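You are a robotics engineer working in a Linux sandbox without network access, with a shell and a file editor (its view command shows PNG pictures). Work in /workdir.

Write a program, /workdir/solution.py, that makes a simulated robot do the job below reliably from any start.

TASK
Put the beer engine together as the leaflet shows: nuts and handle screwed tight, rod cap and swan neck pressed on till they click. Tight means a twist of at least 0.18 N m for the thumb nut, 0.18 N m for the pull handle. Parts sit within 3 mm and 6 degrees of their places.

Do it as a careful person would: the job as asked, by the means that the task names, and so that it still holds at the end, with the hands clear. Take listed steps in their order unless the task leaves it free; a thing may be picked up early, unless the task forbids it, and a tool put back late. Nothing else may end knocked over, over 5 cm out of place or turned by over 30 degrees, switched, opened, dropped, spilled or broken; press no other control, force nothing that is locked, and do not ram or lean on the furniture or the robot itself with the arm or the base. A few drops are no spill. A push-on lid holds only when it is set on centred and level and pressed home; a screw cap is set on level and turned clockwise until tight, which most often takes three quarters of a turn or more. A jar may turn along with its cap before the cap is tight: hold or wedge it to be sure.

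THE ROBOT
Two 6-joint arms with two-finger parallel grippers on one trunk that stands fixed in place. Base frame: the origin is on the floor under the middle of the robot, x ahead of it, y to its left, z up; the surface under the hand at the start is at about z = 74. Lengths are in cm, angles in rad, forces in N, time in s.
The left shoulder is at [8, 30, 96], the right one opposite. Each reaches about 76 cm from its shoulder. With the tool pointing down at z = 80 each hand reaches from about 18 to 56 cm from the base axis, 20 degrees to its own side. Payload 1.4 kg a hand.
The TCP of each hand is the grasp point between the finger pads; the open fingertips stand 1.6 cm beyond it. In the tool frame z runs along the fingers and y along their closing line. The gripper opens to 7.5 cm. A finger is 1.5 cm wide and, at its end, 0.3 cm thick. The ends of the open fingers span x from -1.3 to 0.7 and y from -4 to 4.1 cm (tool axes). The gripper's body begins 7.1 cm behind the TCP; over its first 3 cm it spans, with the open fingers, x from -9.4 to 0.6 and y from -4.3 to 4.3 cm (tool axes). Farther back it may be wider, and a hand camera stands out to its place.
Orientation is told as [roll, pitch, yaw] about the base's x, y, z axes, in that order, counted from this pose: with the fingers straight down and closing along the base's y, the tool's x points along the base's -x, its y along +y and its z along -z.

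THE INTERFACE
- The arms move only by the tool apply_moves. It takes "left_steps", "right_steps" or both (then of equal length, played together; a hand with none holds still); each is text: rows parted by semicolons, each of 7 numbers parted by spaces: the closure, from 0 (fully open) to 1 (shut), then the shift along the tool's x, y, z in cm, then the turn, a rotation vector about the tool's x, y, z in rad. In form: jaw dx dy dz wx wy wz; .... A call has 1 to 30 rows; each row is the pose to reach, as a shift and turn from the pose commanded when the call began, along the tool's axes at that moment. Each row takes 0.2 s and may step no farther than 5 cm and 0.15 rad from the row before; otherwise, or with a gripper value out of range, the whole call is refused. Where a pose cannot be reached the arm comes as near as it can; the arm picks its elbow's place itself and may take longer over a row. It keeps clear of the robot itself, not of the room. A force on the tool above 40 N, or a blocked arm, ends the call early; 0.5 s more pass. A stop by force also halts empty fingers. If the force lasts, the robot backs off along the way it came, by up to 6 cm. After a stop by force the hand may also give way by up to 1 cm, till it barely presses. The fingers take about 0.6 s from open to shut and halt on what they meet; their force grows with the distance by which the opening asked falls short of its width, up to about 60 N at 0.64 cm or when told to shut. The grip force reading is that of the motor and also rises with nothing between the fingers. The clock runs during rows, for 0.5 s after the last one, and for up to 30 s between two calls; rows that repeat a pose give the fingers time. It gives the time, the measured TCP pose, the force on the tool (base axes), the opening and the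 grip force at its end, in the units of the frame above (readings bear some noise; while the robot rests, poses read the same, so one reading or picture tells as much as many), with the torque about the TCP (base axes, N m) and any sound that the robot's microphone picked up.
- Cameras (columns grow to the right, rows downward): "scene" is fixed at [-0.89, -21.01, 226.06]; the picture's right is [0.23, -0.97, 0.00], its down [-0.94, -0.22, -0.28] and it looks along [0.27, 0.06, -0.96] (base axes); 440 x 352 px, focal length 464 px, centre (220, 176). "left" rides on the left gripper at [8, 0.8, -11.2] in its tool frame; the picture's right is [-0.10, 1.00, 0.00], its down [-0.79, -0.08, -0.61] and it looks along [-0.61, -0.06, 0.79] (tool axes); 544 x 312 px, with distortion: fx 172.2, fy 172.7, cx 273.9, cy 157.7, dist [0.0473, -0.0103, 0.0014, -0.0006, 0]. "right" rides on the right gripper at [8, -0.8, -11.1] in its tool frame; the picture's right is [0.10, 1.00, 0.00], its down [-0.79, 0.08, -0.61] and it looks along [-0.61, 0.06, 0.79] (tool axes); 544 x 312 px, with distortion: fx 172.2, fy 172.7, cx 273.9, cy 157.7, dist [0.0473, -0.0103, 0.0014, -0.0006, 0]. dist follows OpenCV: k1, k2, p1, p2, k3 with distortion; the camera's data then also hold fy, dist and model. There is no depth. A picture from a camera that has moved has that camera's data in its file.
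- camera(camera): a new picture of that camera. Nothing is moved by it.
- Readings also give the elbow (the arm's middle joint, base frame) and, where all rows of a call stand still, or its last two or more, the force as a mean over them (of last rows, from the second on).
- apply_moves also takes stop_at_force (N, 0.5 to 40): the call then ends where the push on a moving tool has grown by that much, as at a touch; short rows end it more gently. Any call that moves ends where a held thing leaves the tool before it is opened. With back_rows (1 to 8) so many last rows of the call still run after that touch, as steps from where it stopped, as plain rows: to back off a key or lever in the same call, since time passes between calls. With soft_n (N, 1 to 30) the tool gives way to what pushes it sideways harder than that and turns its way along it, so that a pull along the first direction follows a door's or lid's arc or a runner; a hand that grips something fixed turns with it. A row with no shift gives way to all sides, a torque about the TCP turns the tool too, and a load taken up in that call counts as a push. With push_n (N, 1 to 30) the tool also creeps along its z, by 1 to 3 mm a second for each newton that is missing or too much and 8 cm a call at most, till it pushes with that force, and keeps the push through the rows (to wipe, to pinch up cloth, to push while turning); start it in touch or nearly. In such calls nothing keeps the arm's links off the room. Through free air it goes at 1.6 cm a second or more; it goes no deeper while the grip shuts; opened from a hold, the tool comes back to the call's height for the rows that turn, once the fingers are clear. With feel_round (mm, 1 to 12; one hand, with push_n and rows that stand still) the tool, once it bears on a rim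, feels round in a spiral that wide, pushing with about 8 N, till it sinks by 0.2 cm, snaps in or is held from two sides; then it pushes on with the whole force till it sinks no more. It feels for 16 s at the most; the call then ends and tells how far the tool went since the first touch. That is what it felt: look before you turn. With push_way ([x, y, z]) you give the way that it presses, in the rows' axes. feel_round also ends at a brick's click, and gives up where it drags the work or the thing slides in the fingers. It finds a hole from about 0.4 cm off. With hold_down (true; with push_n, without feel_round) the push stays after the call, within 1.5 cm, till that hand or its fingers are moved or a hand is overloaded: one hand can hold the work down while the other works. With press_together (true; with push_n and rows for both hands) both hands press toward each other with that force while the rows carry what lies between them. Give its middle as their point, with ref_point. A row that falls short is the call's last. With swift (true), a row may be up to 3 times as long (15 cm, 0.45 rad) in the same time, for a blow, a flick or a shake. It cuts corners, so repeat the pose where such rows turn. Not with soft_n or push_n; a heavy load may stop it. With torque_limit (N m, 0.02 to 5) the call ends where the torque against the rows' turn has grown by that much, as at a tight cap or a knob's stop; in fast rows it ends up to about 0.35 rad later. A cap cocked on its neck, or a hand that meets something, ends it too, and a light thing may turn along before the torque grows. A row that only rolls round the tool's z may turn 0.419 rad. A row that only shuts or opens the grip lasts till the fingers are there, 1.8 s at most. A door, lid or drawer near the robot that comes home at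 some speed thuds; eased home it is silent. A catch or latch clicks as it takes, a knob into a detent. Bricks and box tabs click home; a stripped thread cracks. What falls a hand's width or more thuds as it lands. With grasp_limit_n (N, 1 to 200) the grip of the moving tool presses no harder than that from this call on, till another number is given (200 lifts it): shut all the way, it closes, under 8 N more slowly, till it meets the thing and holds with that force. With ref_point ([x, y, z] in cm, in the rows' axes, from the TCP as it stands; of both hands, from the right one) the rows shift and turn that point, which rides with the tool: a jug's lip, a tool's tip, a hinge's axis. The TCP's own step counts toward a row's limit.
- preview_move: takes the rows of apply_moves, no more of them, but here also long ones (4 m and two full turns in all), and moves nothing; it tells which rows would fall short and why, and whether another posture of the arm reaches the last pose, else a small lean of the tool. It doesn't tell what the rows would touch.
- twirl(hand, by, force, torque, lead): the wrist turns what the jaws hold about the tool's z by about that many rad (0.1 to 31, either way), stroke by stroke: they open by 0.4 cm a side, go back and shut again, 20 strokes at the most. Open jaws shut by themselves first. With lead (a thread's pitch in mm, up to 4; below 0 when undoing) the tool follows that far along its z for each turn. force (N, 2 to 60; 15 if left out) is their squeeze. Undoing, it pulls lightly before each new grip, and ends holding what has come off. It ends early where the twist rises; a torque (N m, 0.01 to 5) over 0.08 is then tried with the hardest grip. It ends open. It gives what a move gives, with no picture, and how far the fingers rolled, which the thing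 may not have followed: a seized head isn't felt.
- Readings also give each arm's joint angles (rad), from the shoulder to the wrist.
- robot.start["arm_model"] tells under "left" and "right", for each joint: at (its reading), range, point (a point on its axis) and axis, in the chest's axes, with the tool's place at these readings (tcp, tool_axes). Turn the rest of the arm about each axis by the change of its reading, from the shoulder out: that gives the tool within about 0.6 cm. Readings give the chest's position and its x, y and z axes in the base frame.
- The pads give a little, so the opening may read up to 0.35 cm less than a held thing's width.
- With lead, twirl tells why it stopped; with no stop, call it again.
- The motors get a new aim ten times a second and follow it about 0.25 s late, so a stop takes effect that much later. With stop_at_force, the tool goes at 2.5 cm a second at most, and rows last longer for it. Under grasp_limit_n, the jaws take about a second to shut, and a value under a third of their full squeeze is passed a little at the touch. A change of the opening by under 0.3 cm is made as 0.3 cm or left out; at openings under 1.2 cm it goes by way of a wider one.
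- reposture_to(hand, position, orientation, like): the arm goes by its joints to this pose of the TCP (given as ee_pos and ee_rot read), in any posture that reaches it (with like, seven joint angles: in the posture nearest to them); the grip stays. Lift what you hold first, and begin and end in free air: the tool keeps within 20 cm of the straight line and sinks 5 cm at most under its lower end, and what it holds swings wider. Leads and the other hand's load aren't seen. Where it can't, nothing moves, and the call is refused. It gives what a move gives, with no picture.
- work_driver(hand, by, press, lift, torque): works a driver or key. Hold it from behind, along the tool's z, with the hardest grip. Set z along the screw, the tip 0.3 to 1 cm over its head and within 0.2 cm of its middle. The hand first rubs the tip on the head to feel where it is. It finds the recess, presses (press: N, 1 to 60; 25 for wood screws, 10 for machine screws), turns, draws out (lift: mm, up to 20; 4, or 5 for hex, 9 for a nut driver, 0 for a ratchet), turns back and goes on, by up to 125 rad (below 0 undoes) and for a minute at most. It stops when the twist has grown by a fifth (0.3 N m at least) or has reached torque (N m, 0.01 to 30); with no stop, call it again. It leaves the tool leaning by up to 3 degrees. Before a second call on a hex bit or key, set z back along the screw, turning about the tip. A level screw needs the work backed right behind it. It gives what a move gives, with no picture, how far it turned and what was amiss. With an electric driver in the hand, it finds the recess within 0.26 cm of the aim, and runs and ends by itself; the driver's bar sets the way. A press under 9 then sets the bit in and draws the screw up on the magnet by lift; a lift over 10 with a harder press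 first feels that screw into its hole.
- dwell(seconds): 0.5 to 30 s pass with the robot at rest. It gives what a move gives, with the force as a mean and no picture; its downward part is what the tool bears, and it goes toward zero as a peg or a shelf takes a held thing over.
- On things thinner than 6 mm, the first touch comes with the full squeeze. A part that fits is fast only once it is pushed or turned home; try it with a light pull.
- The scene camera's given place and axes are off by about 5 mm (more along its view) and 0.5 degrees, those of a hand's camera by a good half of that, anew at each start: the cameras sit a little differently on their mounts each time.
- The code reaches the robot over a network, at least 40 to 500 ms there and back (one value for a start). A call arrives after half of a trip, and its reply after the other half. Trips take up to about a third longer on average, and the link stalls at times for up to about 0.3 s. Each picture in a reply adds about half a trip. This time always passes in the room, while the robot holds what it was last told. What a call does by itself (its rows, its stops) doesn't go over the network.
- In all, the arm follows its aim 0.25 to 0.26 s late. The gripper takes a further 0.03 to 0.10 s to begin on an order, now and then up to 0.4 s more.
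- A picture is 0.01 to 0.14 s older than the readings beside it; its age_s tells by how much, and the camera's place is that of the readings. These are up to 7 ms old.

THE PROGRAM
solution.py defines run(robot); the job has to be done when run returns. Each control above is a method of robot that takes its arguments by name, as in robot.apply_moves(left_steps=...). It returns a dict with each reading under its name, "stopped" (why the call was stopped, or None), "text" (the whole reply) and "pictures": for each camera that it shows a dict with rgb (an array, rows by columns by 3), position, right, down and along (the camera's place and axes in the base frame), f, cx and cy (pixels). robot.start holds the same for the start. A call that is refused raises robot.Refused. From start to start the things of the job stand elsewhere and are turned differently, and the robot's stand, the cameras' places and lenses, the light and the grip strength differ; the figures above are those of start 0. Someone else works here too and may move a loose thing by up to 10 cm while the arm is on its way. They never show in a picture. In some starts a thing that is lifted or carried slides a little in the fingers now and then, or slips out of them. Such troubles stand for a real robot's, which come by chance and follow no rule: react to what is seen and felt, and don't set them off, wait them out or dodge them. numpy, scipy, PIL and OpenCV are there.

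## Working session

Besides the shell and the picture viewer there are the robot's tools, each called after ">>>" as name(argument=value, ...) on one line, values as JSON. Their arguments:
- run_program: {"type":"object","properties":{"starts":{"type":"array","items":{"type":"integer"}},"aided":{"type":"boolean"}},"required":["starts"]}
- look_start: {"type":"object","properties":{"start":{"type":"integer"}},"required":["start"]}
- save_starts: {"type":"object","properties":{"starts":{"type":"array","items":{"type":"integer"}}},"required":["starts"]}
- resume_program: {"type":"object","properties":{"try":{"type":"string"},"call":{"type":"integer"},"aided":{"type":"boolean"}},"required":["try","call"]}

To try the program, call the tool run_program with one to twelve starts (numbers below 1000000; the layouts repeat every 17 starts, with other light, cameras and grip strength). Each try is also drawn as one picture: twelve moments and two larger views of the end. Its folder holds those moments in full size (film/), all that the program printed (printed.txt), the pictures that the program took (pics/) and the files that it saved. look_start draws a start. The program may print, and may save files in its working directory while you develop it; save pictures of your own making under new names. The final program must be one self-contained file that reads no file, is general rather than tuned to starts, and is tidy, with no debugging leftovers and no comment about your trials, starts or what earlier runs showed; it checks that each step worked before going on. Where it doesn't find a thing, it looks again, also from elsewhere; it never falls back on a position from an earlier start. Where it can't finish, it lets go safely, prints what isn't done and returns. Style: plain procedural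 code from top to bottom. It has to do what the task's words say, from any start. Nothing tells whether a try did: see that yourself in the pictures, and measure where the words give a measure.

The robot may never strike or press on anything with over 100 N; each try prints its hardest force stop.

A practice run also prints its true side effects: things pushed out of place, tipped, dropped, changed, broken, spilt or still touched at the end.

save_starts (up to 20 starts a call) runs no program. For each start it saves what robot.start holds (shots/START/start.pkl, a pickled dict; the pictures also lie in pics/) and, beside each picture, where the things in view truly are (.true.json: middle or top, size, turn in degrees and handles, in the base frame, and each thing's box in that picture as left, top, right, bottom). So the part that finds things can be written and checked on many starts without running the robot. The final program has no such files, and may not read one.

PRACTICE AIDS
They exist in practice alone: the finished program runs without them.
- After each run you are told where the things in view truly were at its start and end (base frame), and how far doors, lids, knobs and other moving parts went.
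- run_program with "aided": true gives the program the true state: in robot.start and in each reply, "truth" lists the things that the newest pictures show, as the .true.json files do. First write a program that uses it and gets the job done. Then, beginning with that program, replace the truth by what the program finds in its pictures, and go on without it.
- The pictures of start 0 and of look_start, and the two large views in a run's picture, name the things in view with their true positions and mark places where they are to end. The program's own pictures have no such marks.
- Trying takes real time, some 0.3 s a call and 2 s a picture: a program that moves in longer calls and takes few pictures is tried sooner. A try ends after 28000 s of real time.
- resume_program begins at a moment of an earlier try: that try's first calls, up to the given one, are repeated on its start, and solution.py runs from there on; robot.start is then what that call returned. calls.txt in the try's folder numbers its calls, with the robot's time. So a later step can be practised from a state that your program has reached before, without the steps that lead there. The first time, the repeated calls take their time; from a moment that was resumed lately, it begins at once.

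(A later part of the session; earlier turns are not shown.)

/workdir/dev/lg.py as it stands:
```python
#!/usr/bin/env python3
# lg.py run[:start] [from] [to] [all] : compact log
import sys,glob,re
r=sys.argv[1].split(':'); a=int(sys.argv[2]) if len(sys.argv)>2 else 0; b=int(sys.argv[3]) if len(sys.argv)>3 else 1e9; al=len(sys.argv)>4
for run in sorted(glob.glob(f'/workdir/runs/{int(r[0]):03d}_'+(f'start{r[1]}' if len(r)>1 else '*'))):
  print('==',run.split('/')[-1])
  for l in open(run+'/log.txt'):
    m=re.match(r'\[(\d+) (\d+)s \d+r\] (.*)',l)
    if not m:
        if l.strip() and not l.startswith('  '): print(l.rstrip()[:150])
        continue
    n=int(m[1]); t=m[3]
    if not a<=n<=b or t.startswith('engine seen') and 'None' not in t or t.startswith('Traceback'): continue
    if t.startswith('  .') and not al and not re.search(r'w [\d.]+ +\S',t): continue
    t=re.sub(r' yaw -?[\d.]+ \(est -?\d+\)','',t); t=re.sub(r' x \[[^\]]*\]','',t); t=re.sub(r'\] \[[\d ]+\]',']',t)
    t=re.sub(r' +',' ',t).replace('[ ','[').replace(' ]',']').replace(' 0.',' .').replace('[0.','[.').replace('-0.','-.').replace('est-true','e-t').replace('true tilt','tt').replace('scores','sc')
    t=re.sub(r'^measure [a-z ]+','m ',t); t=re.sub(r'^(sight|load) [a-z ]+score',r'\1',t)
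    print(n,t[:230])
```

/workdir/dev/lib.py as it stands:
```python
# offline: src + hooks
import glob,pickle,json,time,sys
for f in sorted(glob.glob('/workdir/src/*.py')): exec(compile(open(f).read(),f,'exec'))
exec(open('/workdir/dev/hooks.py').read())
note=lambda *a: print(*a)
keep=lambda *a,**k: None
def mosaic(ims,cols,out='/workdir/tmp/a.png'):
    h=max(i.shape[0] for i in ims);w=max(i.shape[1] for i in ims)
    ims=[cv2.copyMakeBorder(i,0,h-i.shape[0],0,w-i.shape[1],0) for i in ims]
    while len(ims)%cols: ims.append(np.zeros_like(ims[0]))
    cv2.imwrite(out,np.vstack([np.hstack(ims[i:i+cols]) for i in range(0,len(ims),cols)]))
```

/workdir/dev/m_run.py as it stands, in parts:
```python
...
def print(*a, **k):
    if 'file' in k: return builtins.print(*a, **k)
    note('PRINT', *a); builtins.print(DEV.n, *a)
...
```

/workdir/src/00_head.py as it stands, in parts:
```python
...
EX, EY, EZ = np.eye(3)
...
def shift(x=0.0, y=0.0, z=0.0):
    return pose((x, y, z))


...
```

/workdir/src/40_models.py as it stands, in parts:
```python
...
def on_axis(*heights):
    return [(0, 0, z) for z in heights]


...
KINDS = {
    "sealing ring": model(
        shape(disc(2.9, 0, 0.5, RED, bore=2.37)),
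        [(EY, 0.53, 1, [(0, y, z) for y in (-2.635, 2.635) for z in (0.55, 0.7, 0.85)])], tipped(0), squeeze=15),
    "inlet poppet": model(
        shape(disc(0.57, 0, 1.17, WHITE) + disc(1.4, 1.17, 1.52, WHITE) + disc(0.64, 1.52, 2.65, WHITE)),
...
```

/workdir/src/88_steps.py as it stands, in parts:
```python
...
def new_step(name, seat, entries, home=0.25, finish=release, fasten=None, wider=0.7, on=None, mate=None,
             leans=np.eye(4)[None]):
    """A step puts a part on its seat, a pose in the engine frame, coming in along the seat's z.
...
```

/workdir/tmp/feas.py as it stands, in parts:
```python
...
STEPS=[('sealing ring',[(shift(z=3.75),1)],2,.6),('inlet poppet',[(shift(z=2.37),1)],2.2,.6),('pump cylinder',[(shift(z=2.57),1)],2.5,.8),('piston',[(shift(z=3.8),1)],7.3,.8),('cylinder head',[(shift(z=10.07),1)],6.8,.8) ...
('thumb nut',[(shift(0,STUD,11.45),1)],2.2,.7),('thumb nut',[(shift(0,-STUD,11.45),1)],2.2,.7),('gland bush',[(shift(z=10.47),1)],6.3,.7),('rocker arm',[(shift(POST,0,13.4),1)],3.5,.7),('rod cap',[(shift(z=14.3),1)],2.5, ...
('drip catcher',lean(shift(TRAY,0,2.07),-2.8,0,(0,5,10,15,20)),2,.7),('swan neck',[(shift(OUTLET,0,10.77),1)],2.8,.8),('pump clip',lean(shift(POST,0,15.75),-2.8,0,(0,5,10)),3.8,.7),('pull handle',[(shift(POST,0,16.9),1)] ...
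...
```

>>> run_program(starts=[0,1,3,5,6,8,13,15,16], aided=true)

```text
start 0: the program ran to its end; ended at 198 s after 119 calls; force stops 0; side effects: none; picture: runs/038_start0/film.png
truly, at the start (base frame, cm): inlet poppet middle [52.8, 7.1, 75.3], turned 36.0 degrees; sealing ring middle [60.5, -37.6, 77.0], turned -125.0 degrees; pump cylinder middle [66.9, 21.0, 77.7], turned -22.0 degrees; piston middle [32.1, 18.8, 80.0], turned -102.0 degrees; cylinder head middle [29.5, -37.7, 75.3], turned -100.0 degrees; gland bush middle [55.7, 41.4, 75.1], turned 25.0 degrees; rocker arm middle [29.8, -51.0, 76.6], turned -107.0 degrees; pivot pin middle [55.0, -43.5, 76.8], turned -125.0 degrees; drip catcher middle [31.3, -2.8, 75.0], turned 122.0 degrees; pump clip middle [38.4, -53.3, 78.2], turned 77.0 degrees; thumb nut middle [40.7, 1.4, 74.8], turned -141.0 degrees; thumb nut middle [45.9, -5.9, 74.8], turned 58.0 degrees; rod cap middle [25.0, -20.3, 74.9], turned -51.0 degrees; swan neck middle [52.5, 17.8, 82.6], turned -96.0 degrees; pull handle middle [54.2, -50.3, 85.5], turned -125.0 degrees; parts block middle [48.8, 21.3, 75.0], turned -96.0 degrees
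truly, at the end (base frame, cm): inlet poppet middle [52.8, 7.1, 75.3], turned 36.0 degrees; sealing ring middle [56.9, -12.5, 77.3], turned 128.0 degrees; pump cylinder middle [66.9, 21.0, 77.7], turned -22.0 degrees; piston middle [32.1, 18.8, 80.0], turned -102.0 degrees; cylinder head middle [29.5, -37.7, 75.3], turned -100.0 degrees; gland bush middle [55.7, 41.4, 75.1], turned 25.0 degrees; rocker arm middle [29.8, -51.0, 76.6], turned -107.0 degrees; pivot pin middle [55.0, -43.5, 76.8], turned -125.0 degrees; drip catcher middle [31.3, -2.8, 75.0], turned 122.0 degrees; pump clip middle [38.4, -53.3, 78.2], turned 77.0 degrees; thumb nut middle [40.7, 1.4, 74.8], turned -141.0 degrees; thumb nut middle [45.9, -5.9, 74.8], turned 58.0 degrees; rod cap middle [25.0, -20.3, 74.9], turned -51.0 degrees; swan neck middle [52.5, 17.8, 82.6], turned -96.0 degrees; pull handle middle [54.2, -50.3, 85.5], turned -125.0 degrees; parts block middle [48.8, 21.3, 75.0], turned -96.0 degrees
91 sealing ring: the sealing ring is not on its seat
SystemError: stub cannot

start 1: the program ran to its end; ended at 2072 s after 1282 calls; force stops 0; side effects: none; picture: runs/038_start1/film.png
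truly, at the start (base frame, cm): inlet poppet middle [40.1, 27.6, 75.3], turned 133.0 degrees; sealing ring middle [59.2, -11.2, 77.0], turned -117.0 degrees; pump cylinder middle [24.4, 30.1, 77.7], turned -57.0 degrees; piston middle [42.6, 40.8, 80.0], turned -73.0 degrees; cylinder head middle [36.4, 8.6, 75.3], turned -78.0 degrees; gland bush middle [21.0, 37.1, 75.1], turned -20.0 degrees; rocker arm middle [29.7, -11.5, 76.6], turned -163.0 degrees; pivot pin middle [54.5, -17.8, 76.8], turned -117.0 degrees; drip catcher middle [34.1, 37.4, 75.0], turned -83.0 degrees; pump clip middle [40.1, -29.4, 78.2], turned 64.0 degrees; thumb nut middle [35.3, 28.5, 74.8], turned -91.0 degrees; thumb nut middle [25.8, 22.9, 74.8], turned 50.0 degrees; rod cap middle [47.6, -1.3, 74.9], turned 45.0 degrees; swan neck middle [49.2, 53.4, 82.6], turned -96.0 degrees; pull handle middle [54.6, -24.6, 85.5], turned -117.0 degrees; peg board middle [56.2, -17.0, 75.7], turned -117.0 degrees
truly, at the end (base frame, cm): sealing ring middle [51.9, 17.5, 76.4], turned -128.0 degrees; cylinder head middle [52.0, 18.9, 85.0], turned -90.0 degrees; rocker arm middle [52.1, 12.7, 90.2], turned -92.0 degrees; drip catcher middle [52.0, 28.7, 77.2], turned -89.0 degrees; pump clip middle [51.3, 9.0, 94.2], turned -92.0 degrees; thumb nut middle [56.3, 17.5, 86.2], turned 33.0 degrees; thumb nut middle [47.7, 17.5, 86.2], turned 100.0 degrees; rod cap middle [52.2, 17.5, 89.6], turned 72.0 degrees; swan neck middle [52.0, 25.2, 93.0], turned -89.0 degrees; pull handle middle [52.0, 9.0, 100.7], turned -48.0 degrees; parts block middle [45.6, 56.9, 75.0], turned -96.0 degrees
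764 swan neck: the left arm stopped in row 2 (left hand): the arm was blocked; the commanded pose is now the measured one
799 swan neck: the left arm stopped in row 2 (left hand): the arm was blocked; the commanded pose is now the measured one
841 swan neck: the left arm stopped in row 2 (left hand): the arm was blocked; the commanded pose is now the measured one
844 swan neck: the left arm stopped in row 4 (left hand): the held thing left the tool; the commanded pose is now the measured one
904 swan neck: the right arm stopped in row 2 (right hand): the arm was blocked; the commanded pose is now the measured one
907 swan neck: the right arm stopped in row 2 (right hand): the held thing left the tool; the commanded pose is now the measured one
1145 pull handle: the pull handle does not go home
1203 pull handle: the pull handle does not go home
1280 done

start 3: the program ran to its end; ended at 2182 s after 1320 calls; force stops 0; side effects: none; picture: runs/038_start3/film.png
truly, at the start (base frame, cm): inlet poppet middle [66.4, 46.5, 75.3], turned 8.0 degrees; sealing ring middle [52.7, -18.8, 77.0], turned -66.0 degrees; pump cylinder middle [34.0, 31.7, 77.7], turned 52.0 degrees; piston middle [45.1, 13.5, 80.0], turned 145.0 degrees; cylinder head middle [37.6, -9.8, 75.3], turned 20.0 degrees; gland bush middle [43.7, 21.8, 75.1], turned 47.0 degrees; rocker arm middle [30.9, -25.8, 76.6], turned -76.0 degrees; pivot pin middle [54.8, -26.6, 76.8], turned -66.0 degrees; drip catcher middle [35.7, 48.8, 75.0], turned 172.0 degrees; pump clip middle [39.8, -35.5, 78.2], turned -48.0 degrees; thumb nut middle [46.7, 6.0, 74.8], turned 71.0 degrees; thumb nut middle [51.5, -1.8, 74.8], turned 35.0 degrees; rod cap middle [31.2, 10.2, 74.9], turned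 39.0 degrees; swan neck middle [57.2, 35.9, 82.6], turned -90.0 degrees; pull handle middle [60.2, -30.9, 85.5], turned -66.0 degrees; parts block middle [53.2, 38.9, 75.0], turned -90.0 degrees
truly, at the end (base frame, cm): sealing ring middle [62.1, 7.5, 76.4], turned -75.0 degrees; pump cylinder middle [62.0, 7.4, 80.4], turned -39.0 degrees; piston middle [62.1, 7.4, 83.8], turned -171.0 degrees; cylinder head middle [62.0, 8.9, 85.0], turned -90.0 degrees; gland bush middle [62.1, 7.4, 85.7], turned 100.0 degrees; rocker arm middle [62.1, 2.7, 90.2], turned -90.0 degrees; pivot pin middle [61.3, -1.0, 88.8], turned -91.0 degrees; drip catcher middle [62.0, 18.7, 77.2], turned 90.0 degrees; pump clip middle [38.8, -33.5, 78.2], turned 45.0 degrees; thumb nut middle [66.3, 7.5, 86.2], turned -177.0 degrees; thumb nut middle [57.7, 7.5, 86.2], turned 33.0 degrees; rod cap middle [62.1, 7.4, 89.6], turned 121.0 degrees; swan neck middle [61.9, 15.2, 93.0], turned -88.0 degrees; pull handle middle [60.2, -30.9, 85.5], turned -66.0 degrees; parts block middle [53.2, 39.1, 75.0], turned -90.0 degrees
129 pump cylinder: the pump cylinder is not where it was
851 rocker arm: the rocker arm does not find its way in
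957 rocker arm: the rocker arm does not find its way in
1041 rocker arm: the rocker arm does not go home
1181 drip catcher: the left arm cannot reach
1290 pump clip: the hand shut to 0.34 cm on the pump clip
SystemError: stub cannot

start 5: the program ran to its end; ended at 2002 s after 1202 calls; force stops 0; side effects: none; picture: runs/038_start5/film.png
truly, at the start (base frame, cm): inlet poppet middle [34.6, 32.0, 75.3], turned -150.0 degrees; sealing ring middle [53.2, -22.8, 77.0], turned -83.0 degrees; pump cylinder middle [45.4, 48.0, 77.7], turned 94.0 degrees; piston middle [45.9, 37.2, 80.0], turned 25.0 degrees; cylinder head middle [33.9, -25.6, 75.3], turned -54.0 degrees; gland bush middle [52.0, 0.1, 75.1], turned -137.0 degrees; rocker arm middle [35.0, -41.5, 76.6], turned 103.0 degrees; pivot pin middle [53.1, -30.9, 76.8], turned -83.0 degrees; drip catcher middle [41.9, 9.8, 75.0], turned -145.0 degrees; pump clip middle [63.4, -49.1, 78.2], turned 178.0 degrees; thumb nut middle [50.3, 18.5, 74.8], turned 160.0 degrees; thumb nut middle [48.7, -5.1, 74.8], turned -178.0 degrees; rod cap middle [34.9, -2.0, 74.9], turned 148.0 degrees; swan neck middle [64.9, 29.4, 82.6], turned -108.0 degrees; pull handle middle [57.0, -36.4, 85.5], turned -83.0 degrees; peg board middle [54.1, -29.3, 75.7], turned -83.0 degrees
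truly, at the end (base frame, cm): sealing ring middle [62.0, -2.6, 76.4], turned -166.0 degrees; pump cylinder middle [62.0, -2.5, 80.4], turned 86.0 degrees; piston middle [62.1, -2.5, 83.8], turned -57.0 degrees; cylinder head middle [62.0, -1.1, 85.0], turned -90.0 degrees; gland bush middle [62.1, -2.5, 85.5], turned -106.0 degrees; rocker arm middle [62.1, -7.1, 90.2], turned -91.0 degrees; pivot pin middle [61.3, -10.9, 88.8], turned -90.0 degrees; drip catcher middle [62.0, 8.7, 77.2], turned 90.0 degrees; pump clip middle [61.3, -10.9, 94.2], turned -91.0 degrees; thumb nut middle [66.3, -2.5, 86.2], turned 134.0 degrees; thumb nut middle [57.7, -2.5, 86.2], turned -161.0 degrees; rod cap middle [62.1, -2.5, 89.6], turned 88.0 degrees; swan neck middle [62.3, 5.2, 93.0], turned -95.0 degrees; pull handle middle [62.0, -10.9, 100.7], turned -15.0 degrees; peg board middle [54.2, -29.3, 75.7], turned -82.0 degrees
1200 done

start 6: the program ran to its end; ended at 183 s after 121 calls; force stops 0; side effects: none; picture: runs/038_start6/film.png
truly, at the start (base frame, cm): inlet poppet middle [65.1, 40.8, 75.3], turned 28.0 degrees; sealing ring middle [52.4, -19.3, 77.0], turned -55.0 degrees; pump cylinder middle [36.1, 49.0, 77.7], turned -24.0 degrees; piston middle [28.8, 26.4, 80.0], turned 87.0 degrees; cylinder head middle [32.9, -6.9, 75.3], turned 49.0 degrees; gland bush middle [67.7, 34.6, 75.1], turned 156.0 degrees; rocker arm middle [34.2, -34.6, 76.6], turned -40.0 degrees; pivot pin middle [56.0, -26.6, 76.8], turned -55.0 degrees; drip catcher middle [39.1, 21.5, 75.0], turned 24.0 degrees; pump clip middle [29.8, -21.8, 78.2], turned 9.0 degrees; thumb nut middle [48.0, 11.8, 74.8], turned 3.0 degrees; thumb nut middle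 [46.8, -4.0, 74.8], turned 9.0 degrees; rod cap middle [30.3, 35.9, 74.9], turned -85.0 degrees; swan neck middle [54.3, 39.1, 82.6], turned -92.0 degrees; pull handle middle [62.1, -29.6, 85.5], turned -55.0 degrees; peg board middle [56.2, -24.6, 75.7], turned -55.0 degrees
truly, at the end (base frame, cm): inlet poppet middle [65.1, 40.8, 75.3], turned 28.0 degrees; sealing ring middle [56.9, 7.4, 77.4], turned -78.0 degrees; pump cylinder middle [36.1, 49.0, 77.7], turned -24.0 degrees; piston middle [28.8, 26.4, 80.0], turned 87.0 degrees; cylinder head middle [32.9, -6.9, 75.3], turned 49.0 degrees; gland bush middle [67.7, 34.6, 75.1], turned 156.0 degrees; rocker arm middle [34.2, -34.6, 76.6], turned -40.0 degrees; pivot pin middle [56.0, -26.6, 76.8], turned -55.0 degrees; drip catcher middle [39.1, 21.5, 75.0], turned 24.0 degrees; pump clip middle [29.8, -21.8, 78.2], turned 9.0 degrees; thumb nut middle [48.0, 11.8, 74.8], turned 3.0 degrees; thumb nut middle [46.8, -4.0, 74.8], turned 9.0 degrees; rod cap middle [30.3, 35.9, 74.9], turned -85.0 degrees; swan neck middle [54.3, 39.1, 82.6], turned -92.0 degrees; pull handle middle [62.1, -29.6, 85.5], turned -55.0 degrees; parts block middle [50.4, 42.3, 75.0], turned -92.0 degrees
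93 sealing ring: the sealing ring is not on its seat
SystemError: stub cannot

start 8: the program ran to its end; ended at 190 s after 137 calls; force stops 0; side effects: none; picture: runs/038_start8/film.png
truly, at the start (base frame, cm): inlet poppet middle [41.2, 31.5, 75.3], turned -63.0 degrees; sealing ring middle [69.8, -13.8, 77.0], turned -104.0 degrees; pump cylinder middle [39.3, 54.7, 77.7], turned -103.0 degrees; piston middle [37.8, 38.0, 80.0], turned -56.0 degrees; cylinder head middle [35.7, -5.7, 75.3], turned 20.0 degrees; gland bush middle [49.1, 27.3, 75.1], turned -81.0 degrees; rocker arm middle [49.6, -39.3, 76.6], turned 94.0 degrees; pivot pin middle [66.7, -21.3, 76.8], turned -104.0 degrees; drip catcher middle [45.6, 16.7, 75.0], turned -52.0 degrees; pump clip middle [49.6, -22.6, 78.2], turned -96.0 degrees; thumb nut middle [32.0, 7.4, 74.8], turned 165.0 degrees; thumb nut middle [34.5, 16.6, 74.8], turned 49.0 degrees; rod cap middle [30.8, 30.9, 74.9], turned -82.0 degrees; swan neck middle [67.0, 41.1, 82.6], turned -91.0 degrees; pull handle middle [68.3, -27.9, 85.5], turned -104.0 degrees; peg board middle [68.2, -20.1, 75.7], turned -104.0 degrees
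truly, at the end (base frame, cm): inlet poppet middle [41.2, 31.5, 75.3], turned -63.0 degrees; sealing ring middle [62.0, 7.5, 77.2], turned -94.0 degrees; pump cylinder middle [39.3, 54.7, 77.7], turned -103.0 degrees; piston middle [37.8, 38.0, 80.0], turned -56.0 degrees; cylinder head middle [35.7, -5.7, 75.3], turned 20.0 degrees; gland bush middle [49.1, 27.3, 75.1], turned -81.0 degrees; rocker arm middle [49.6, -39.3, 76.6], turned 94.0 degrees; pivot pin middle [66.7, -21.3, 76.8], turned -104.0 degrees; drip catcher middle [45.6, 16.7, 75.0], turned -52.0 degrees; pump clip middle [49.6, -22.6, 78.2], turned -96.0 degrees; thumb nut middle [32.0, 7.4, 74.8], turned 165.0 degrees; thumb nut middle [34.5, 16.6, 74.8], turned 49.0 degrees; rod cap middle [30.8, 30.9, 74.9], turned -82.0 degrees; swan neck middle [67.0, 41.1, 82.6], turned -91.0 degrees; pull handle middle [68.3, -27.9, 85.5], turned -104.0 degrees
109 sealing ring: the sealing ring is not on its seat
SystemError: stub cannot

start 13: the program ran to its end; ended at 171 s after 117 calls; force stops 0; side effects: none; picture: runs/038_start13/film.png
truly, at the start (base frame, cm): inlet poppet middle [38.3, 63.6, 75.3], turned 64.0 degrees; sealing ring middle [51.5, -13.4, 77.0], turned -94.0 degrees; pump cylinder middle [30.1, 38.7, 77.7], turned 24.0 degrees; piston middle [48.4, 18.7, 80.0], turned -87.0 degrees; cylinder head middle [32.7, -1.4, 75.3], turned 168.0 degrees; gland bush middle [51.7, 29.9, 75.1], turned 68.0 degrees; rocker arm middle [35.5, -15.7, 76.6], turned -31.0 degrees; pivot pin middle [49.7, -21.3, 76.8], turned -94.0 degrees; drip catcher middle [31.8, 12.6, 75.0], turned -59.0 degrees; pump clip middle [35.1, -26.7, 78.2], turned -48.0 degrees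; thumb nut middle [39.8, 20.7, 74.8], turned 99.0 degrees; thumb nut middle [27.2, -25.7, 74.8], turned 150.0 degrees; rod cap middle [47.2, 25.3, 74.9], turned 132.0 degrees; swan neck middle [52.7, 42.2, 82.6], turned -91.0 degrees; pull handle middle [52.5, -27.5, 85.5], turned -94.0 degrees; peg board middle [51.0, -19.9, 75.7], turned -94.0 degrees
truly, at the end (base frame, cm): inlet poppet middle [38.3, 63.6, 75.3], turned 64.0 degrees; sealing ring middle [57.0, 7.5, 77.1], turned -85.0 degrees; pump cylinder middle [30.1, 38.7, 77.7], turned 24.0 degrees; piston middle [48.4, 18.7, 80.0], turned -87.0 degrees; cylinder head middle [32.7, -1.4, 75.3], turned 168.0 degrees; gland bush middle [51.7, 29.9, 75.1], turned 68.0 degrees; rocker arm middle [35.5, -15.7, 76.6], turned -31.0 degrees; pivot pin middle [49.7, -21.3, 76.8], turned -94.0 degrees; drip catcher middle [31.8, 12.6, 75.0], turned -59.0 degrees; pump clip middle [35.1, -26.7, 78.2], turned -48.0 degrees; thumb nut middle [39.8, 20.7, 74.8], turned 99.0 degrees; thumb nut middle [27.2, -25.7, 74.8], turned 150.0 degrees; rod cap middle [47.2, 25.3, 74.9], turned 132.0 degrees; swan neck middle [52.7, 42.2, 82.6], turned -91.0 degrees; pull handle middle [52.5, -27.5, 85.5], turned -94.0 degrees; parts block middle [48.8, 45.4, 75.0], turned -91.0 degrees
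89 sealing ring: the sealing ring is not on its seat
SystemError: stub cannot

start 15: the program ran to its end; ended at 439 s after 297 calls; force stops 0; side effects: none; picture: runs/038_start15/film.png
truly, at the start (base frame, cm): inlet poppet middle [35.0, 6.4, 75.3], turned 11.0 degrees; sealing ring middle [58.1, -39.7, 77.0], turned -89.0 degrees; pump cylinder middle [39.7, 35.0, 77.7], turned -160.0 degrees; piston middle [51.4, -13.8, 80.0], turned 10.0 degrees; cylinder head middle [36.4, -26.2, 75.3], turned -7.0 degrees; gland bush middle [65.6, 18.2, 75.1], turned -39.0 degrees; rocker arm middle [41.5, -41.6, 76.6], turned 50.0 degrees; pivot pin middle [57.1, -47.7, 76.8], turned -89.0 degrees; drip catcher middle [45.5, 2.8, 75.0], turned -173.0 degrees; pump clip middle [43.1, -61.9, 78.2], turned -67.0 degrees; thumb nut middle [31.6, -7.7, 74.8], turned 116.0 degrees; thumb nut middle [52.4, -6.8, 74.8], turned 3.0 degrees; rod cap middle [43.7, -14.4, 74.9], turned 158.0 degrees; swan neck middle [57.8, 17.7, 82.6], turned -86.0 degrees; pull handle middle [60.4, -53.7, 85.5], turned -89.0 degrees; parts block middle [53.6, 20.5, 75.0], turned -86.0 degrees
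truly, at the end (base frame, cm): inlet poppet middle [35.0, 6.4, 75.3], turned 11.0 degrees; sealing ring middle [58.1, -39.7, 77.0], turned -89.0 degrees; pump cylinder middle [39.7, 35.0, 77.7], turned -160.0 degrees; piston middle [51.4, -13.8, 80.0], turned 10.0 degrees; cylinder head middle [36.4, -26.2, 75.3], turned -7.0 degrees; gland bush middle [65.6, 18.2, 75.1], turned -39.0 degrees; rocker arm middle [41.5, -41.6, 76.6], turned 50.0 degrees; pivot pin middle [57.1, -47.7, 76.8], turned -89.0 degrees; drip catcher middle [45.5, 2.8, 75.0], turned -173.0 degrees; pump clip middle [43.1, -61.9, 78.2], turned -67.0 degrees; thumb nut middle [31.6, -7.7, 74.8], turned 116.0 degrees; thumb nut middle [52.4, -6.8, 74.8], turned 3.0 degrees; rod cap middle [43.7, -14.4, 74.9], turned 158.0 degrees; swan neck middle [57.8, 17.7, 82.6], turned -86.0 degrees; pull handle middle [60.4, -53.7, 85.5], turned -89.0 degrees
64 sealing ring: no clear way for the right arm
93 sealing ring: no clear way for the right arm
122 sealing ring: no clear way for the right arm
151 sealing ring: no clear way for the right arm
180 sealing ring: no clear way for the right arm
209 sealing ring: no clear way for the right arm
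238 sealing ring: no clear way for the right arm
267 sealing ring: no clear way for the right arm
296 sealing ring: no clear way for the right arm
296 STOP the sealing ring could not be fitted

start 16: the program ran to its end; ended at 196 s after 120 calls; force stops 0; side effects: none; picture: runs/038_start16/film.png
truly, at the start (base frame, cm): inlet poppet middle [54.3, 43.8, 75.3], turned 41.0 degrees; sealing ring middle [60.3, -38.0, 77.0], turned -98.0 degrees; pump cylinder middle [37.7, 20.8, 77.7], turned 8.0 degrees; piston middle [49.4, -8.2, 80.0], turned -15.0 degrees; cylinder head middle [38.3, -24.5, 75.3], turned 70.0 degrees; gland bush middle [32.9, 11.7, 75.1], turned -1.0 degrees; rocker arm middle [32.9, -53.8, 76.6], turned 99.0 degrees; pivot pin middle [58.0, -45.7, 76.8], turned -98.0 degrees; drip catcher middle [37.8, -5.2, 75.0], turned 114.0 degrees; pump clip middle [41.7, -54.5, 78.2], turned 73.0 degrees; thumb nut middle [52.9, -27.4, 74.8], turned 152.0 degrees; thumb nut middle [33.1, -42.6, 74.8], turned -104.0 degrees; rod cap middle [48.3, -17.6, 74.9], turned -97.0 degrees; swan neck middle [55.3, 15.8, 82.6], turned -96.0 degrees; pull handle middle [60.2, -52.1, 85.5], turned -98.0 degrees; parts block middle [51.7, 19.3, 75.0], turned -96.0 degrees
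truly, at the end (base frame, cm): inlet poppet middle [54.3, 43.8, 75.3], turned 41.0 degrees; sealing ring middle [62.0, -12.5, 77.2], turned -175.0 degrees; pump cylinder middle [37.7, 20.8, 77.7], turned 8.0 degrees; piston middle [49.4, -8.2, 80.0], turned -15.0 degrees; cylinder head middle [38.3, -24.5, 75.3], turned 70.0 degrees; gland bush middle [32.9, 11.7, 75.1], turned -1.0 degrees; rocker arm middle [32.9, -53.8, 76.6], turned 99.0 degrees; pivot pin middle [58.0, -45.7, 76.8], turned -98.0 degrees; drip catcher middle [37.8, -5.2, 75.0], turned 114.0 degrees; pump clip middle [41.7, -54.5, 78.2], turned 73.0 degrees; thumb nut middle [52.9, -27.4, 74.8], turned 152.0 degrees; thumb nut middle [33.1, -42.6, 74.8], turned -104.0 degrees; rod cap middle [48.3, -17.6, 74.9], turned -97.0 degrees; swan neck middle [55.3, 15.8, 82.6], turned -96.0 degrees; pull handle middle [60.2, -52.1, 85.5], turned -98.0 degrees
92 sealing ring: the sealing ring is not on its seat
SystemError: stub cannot
```

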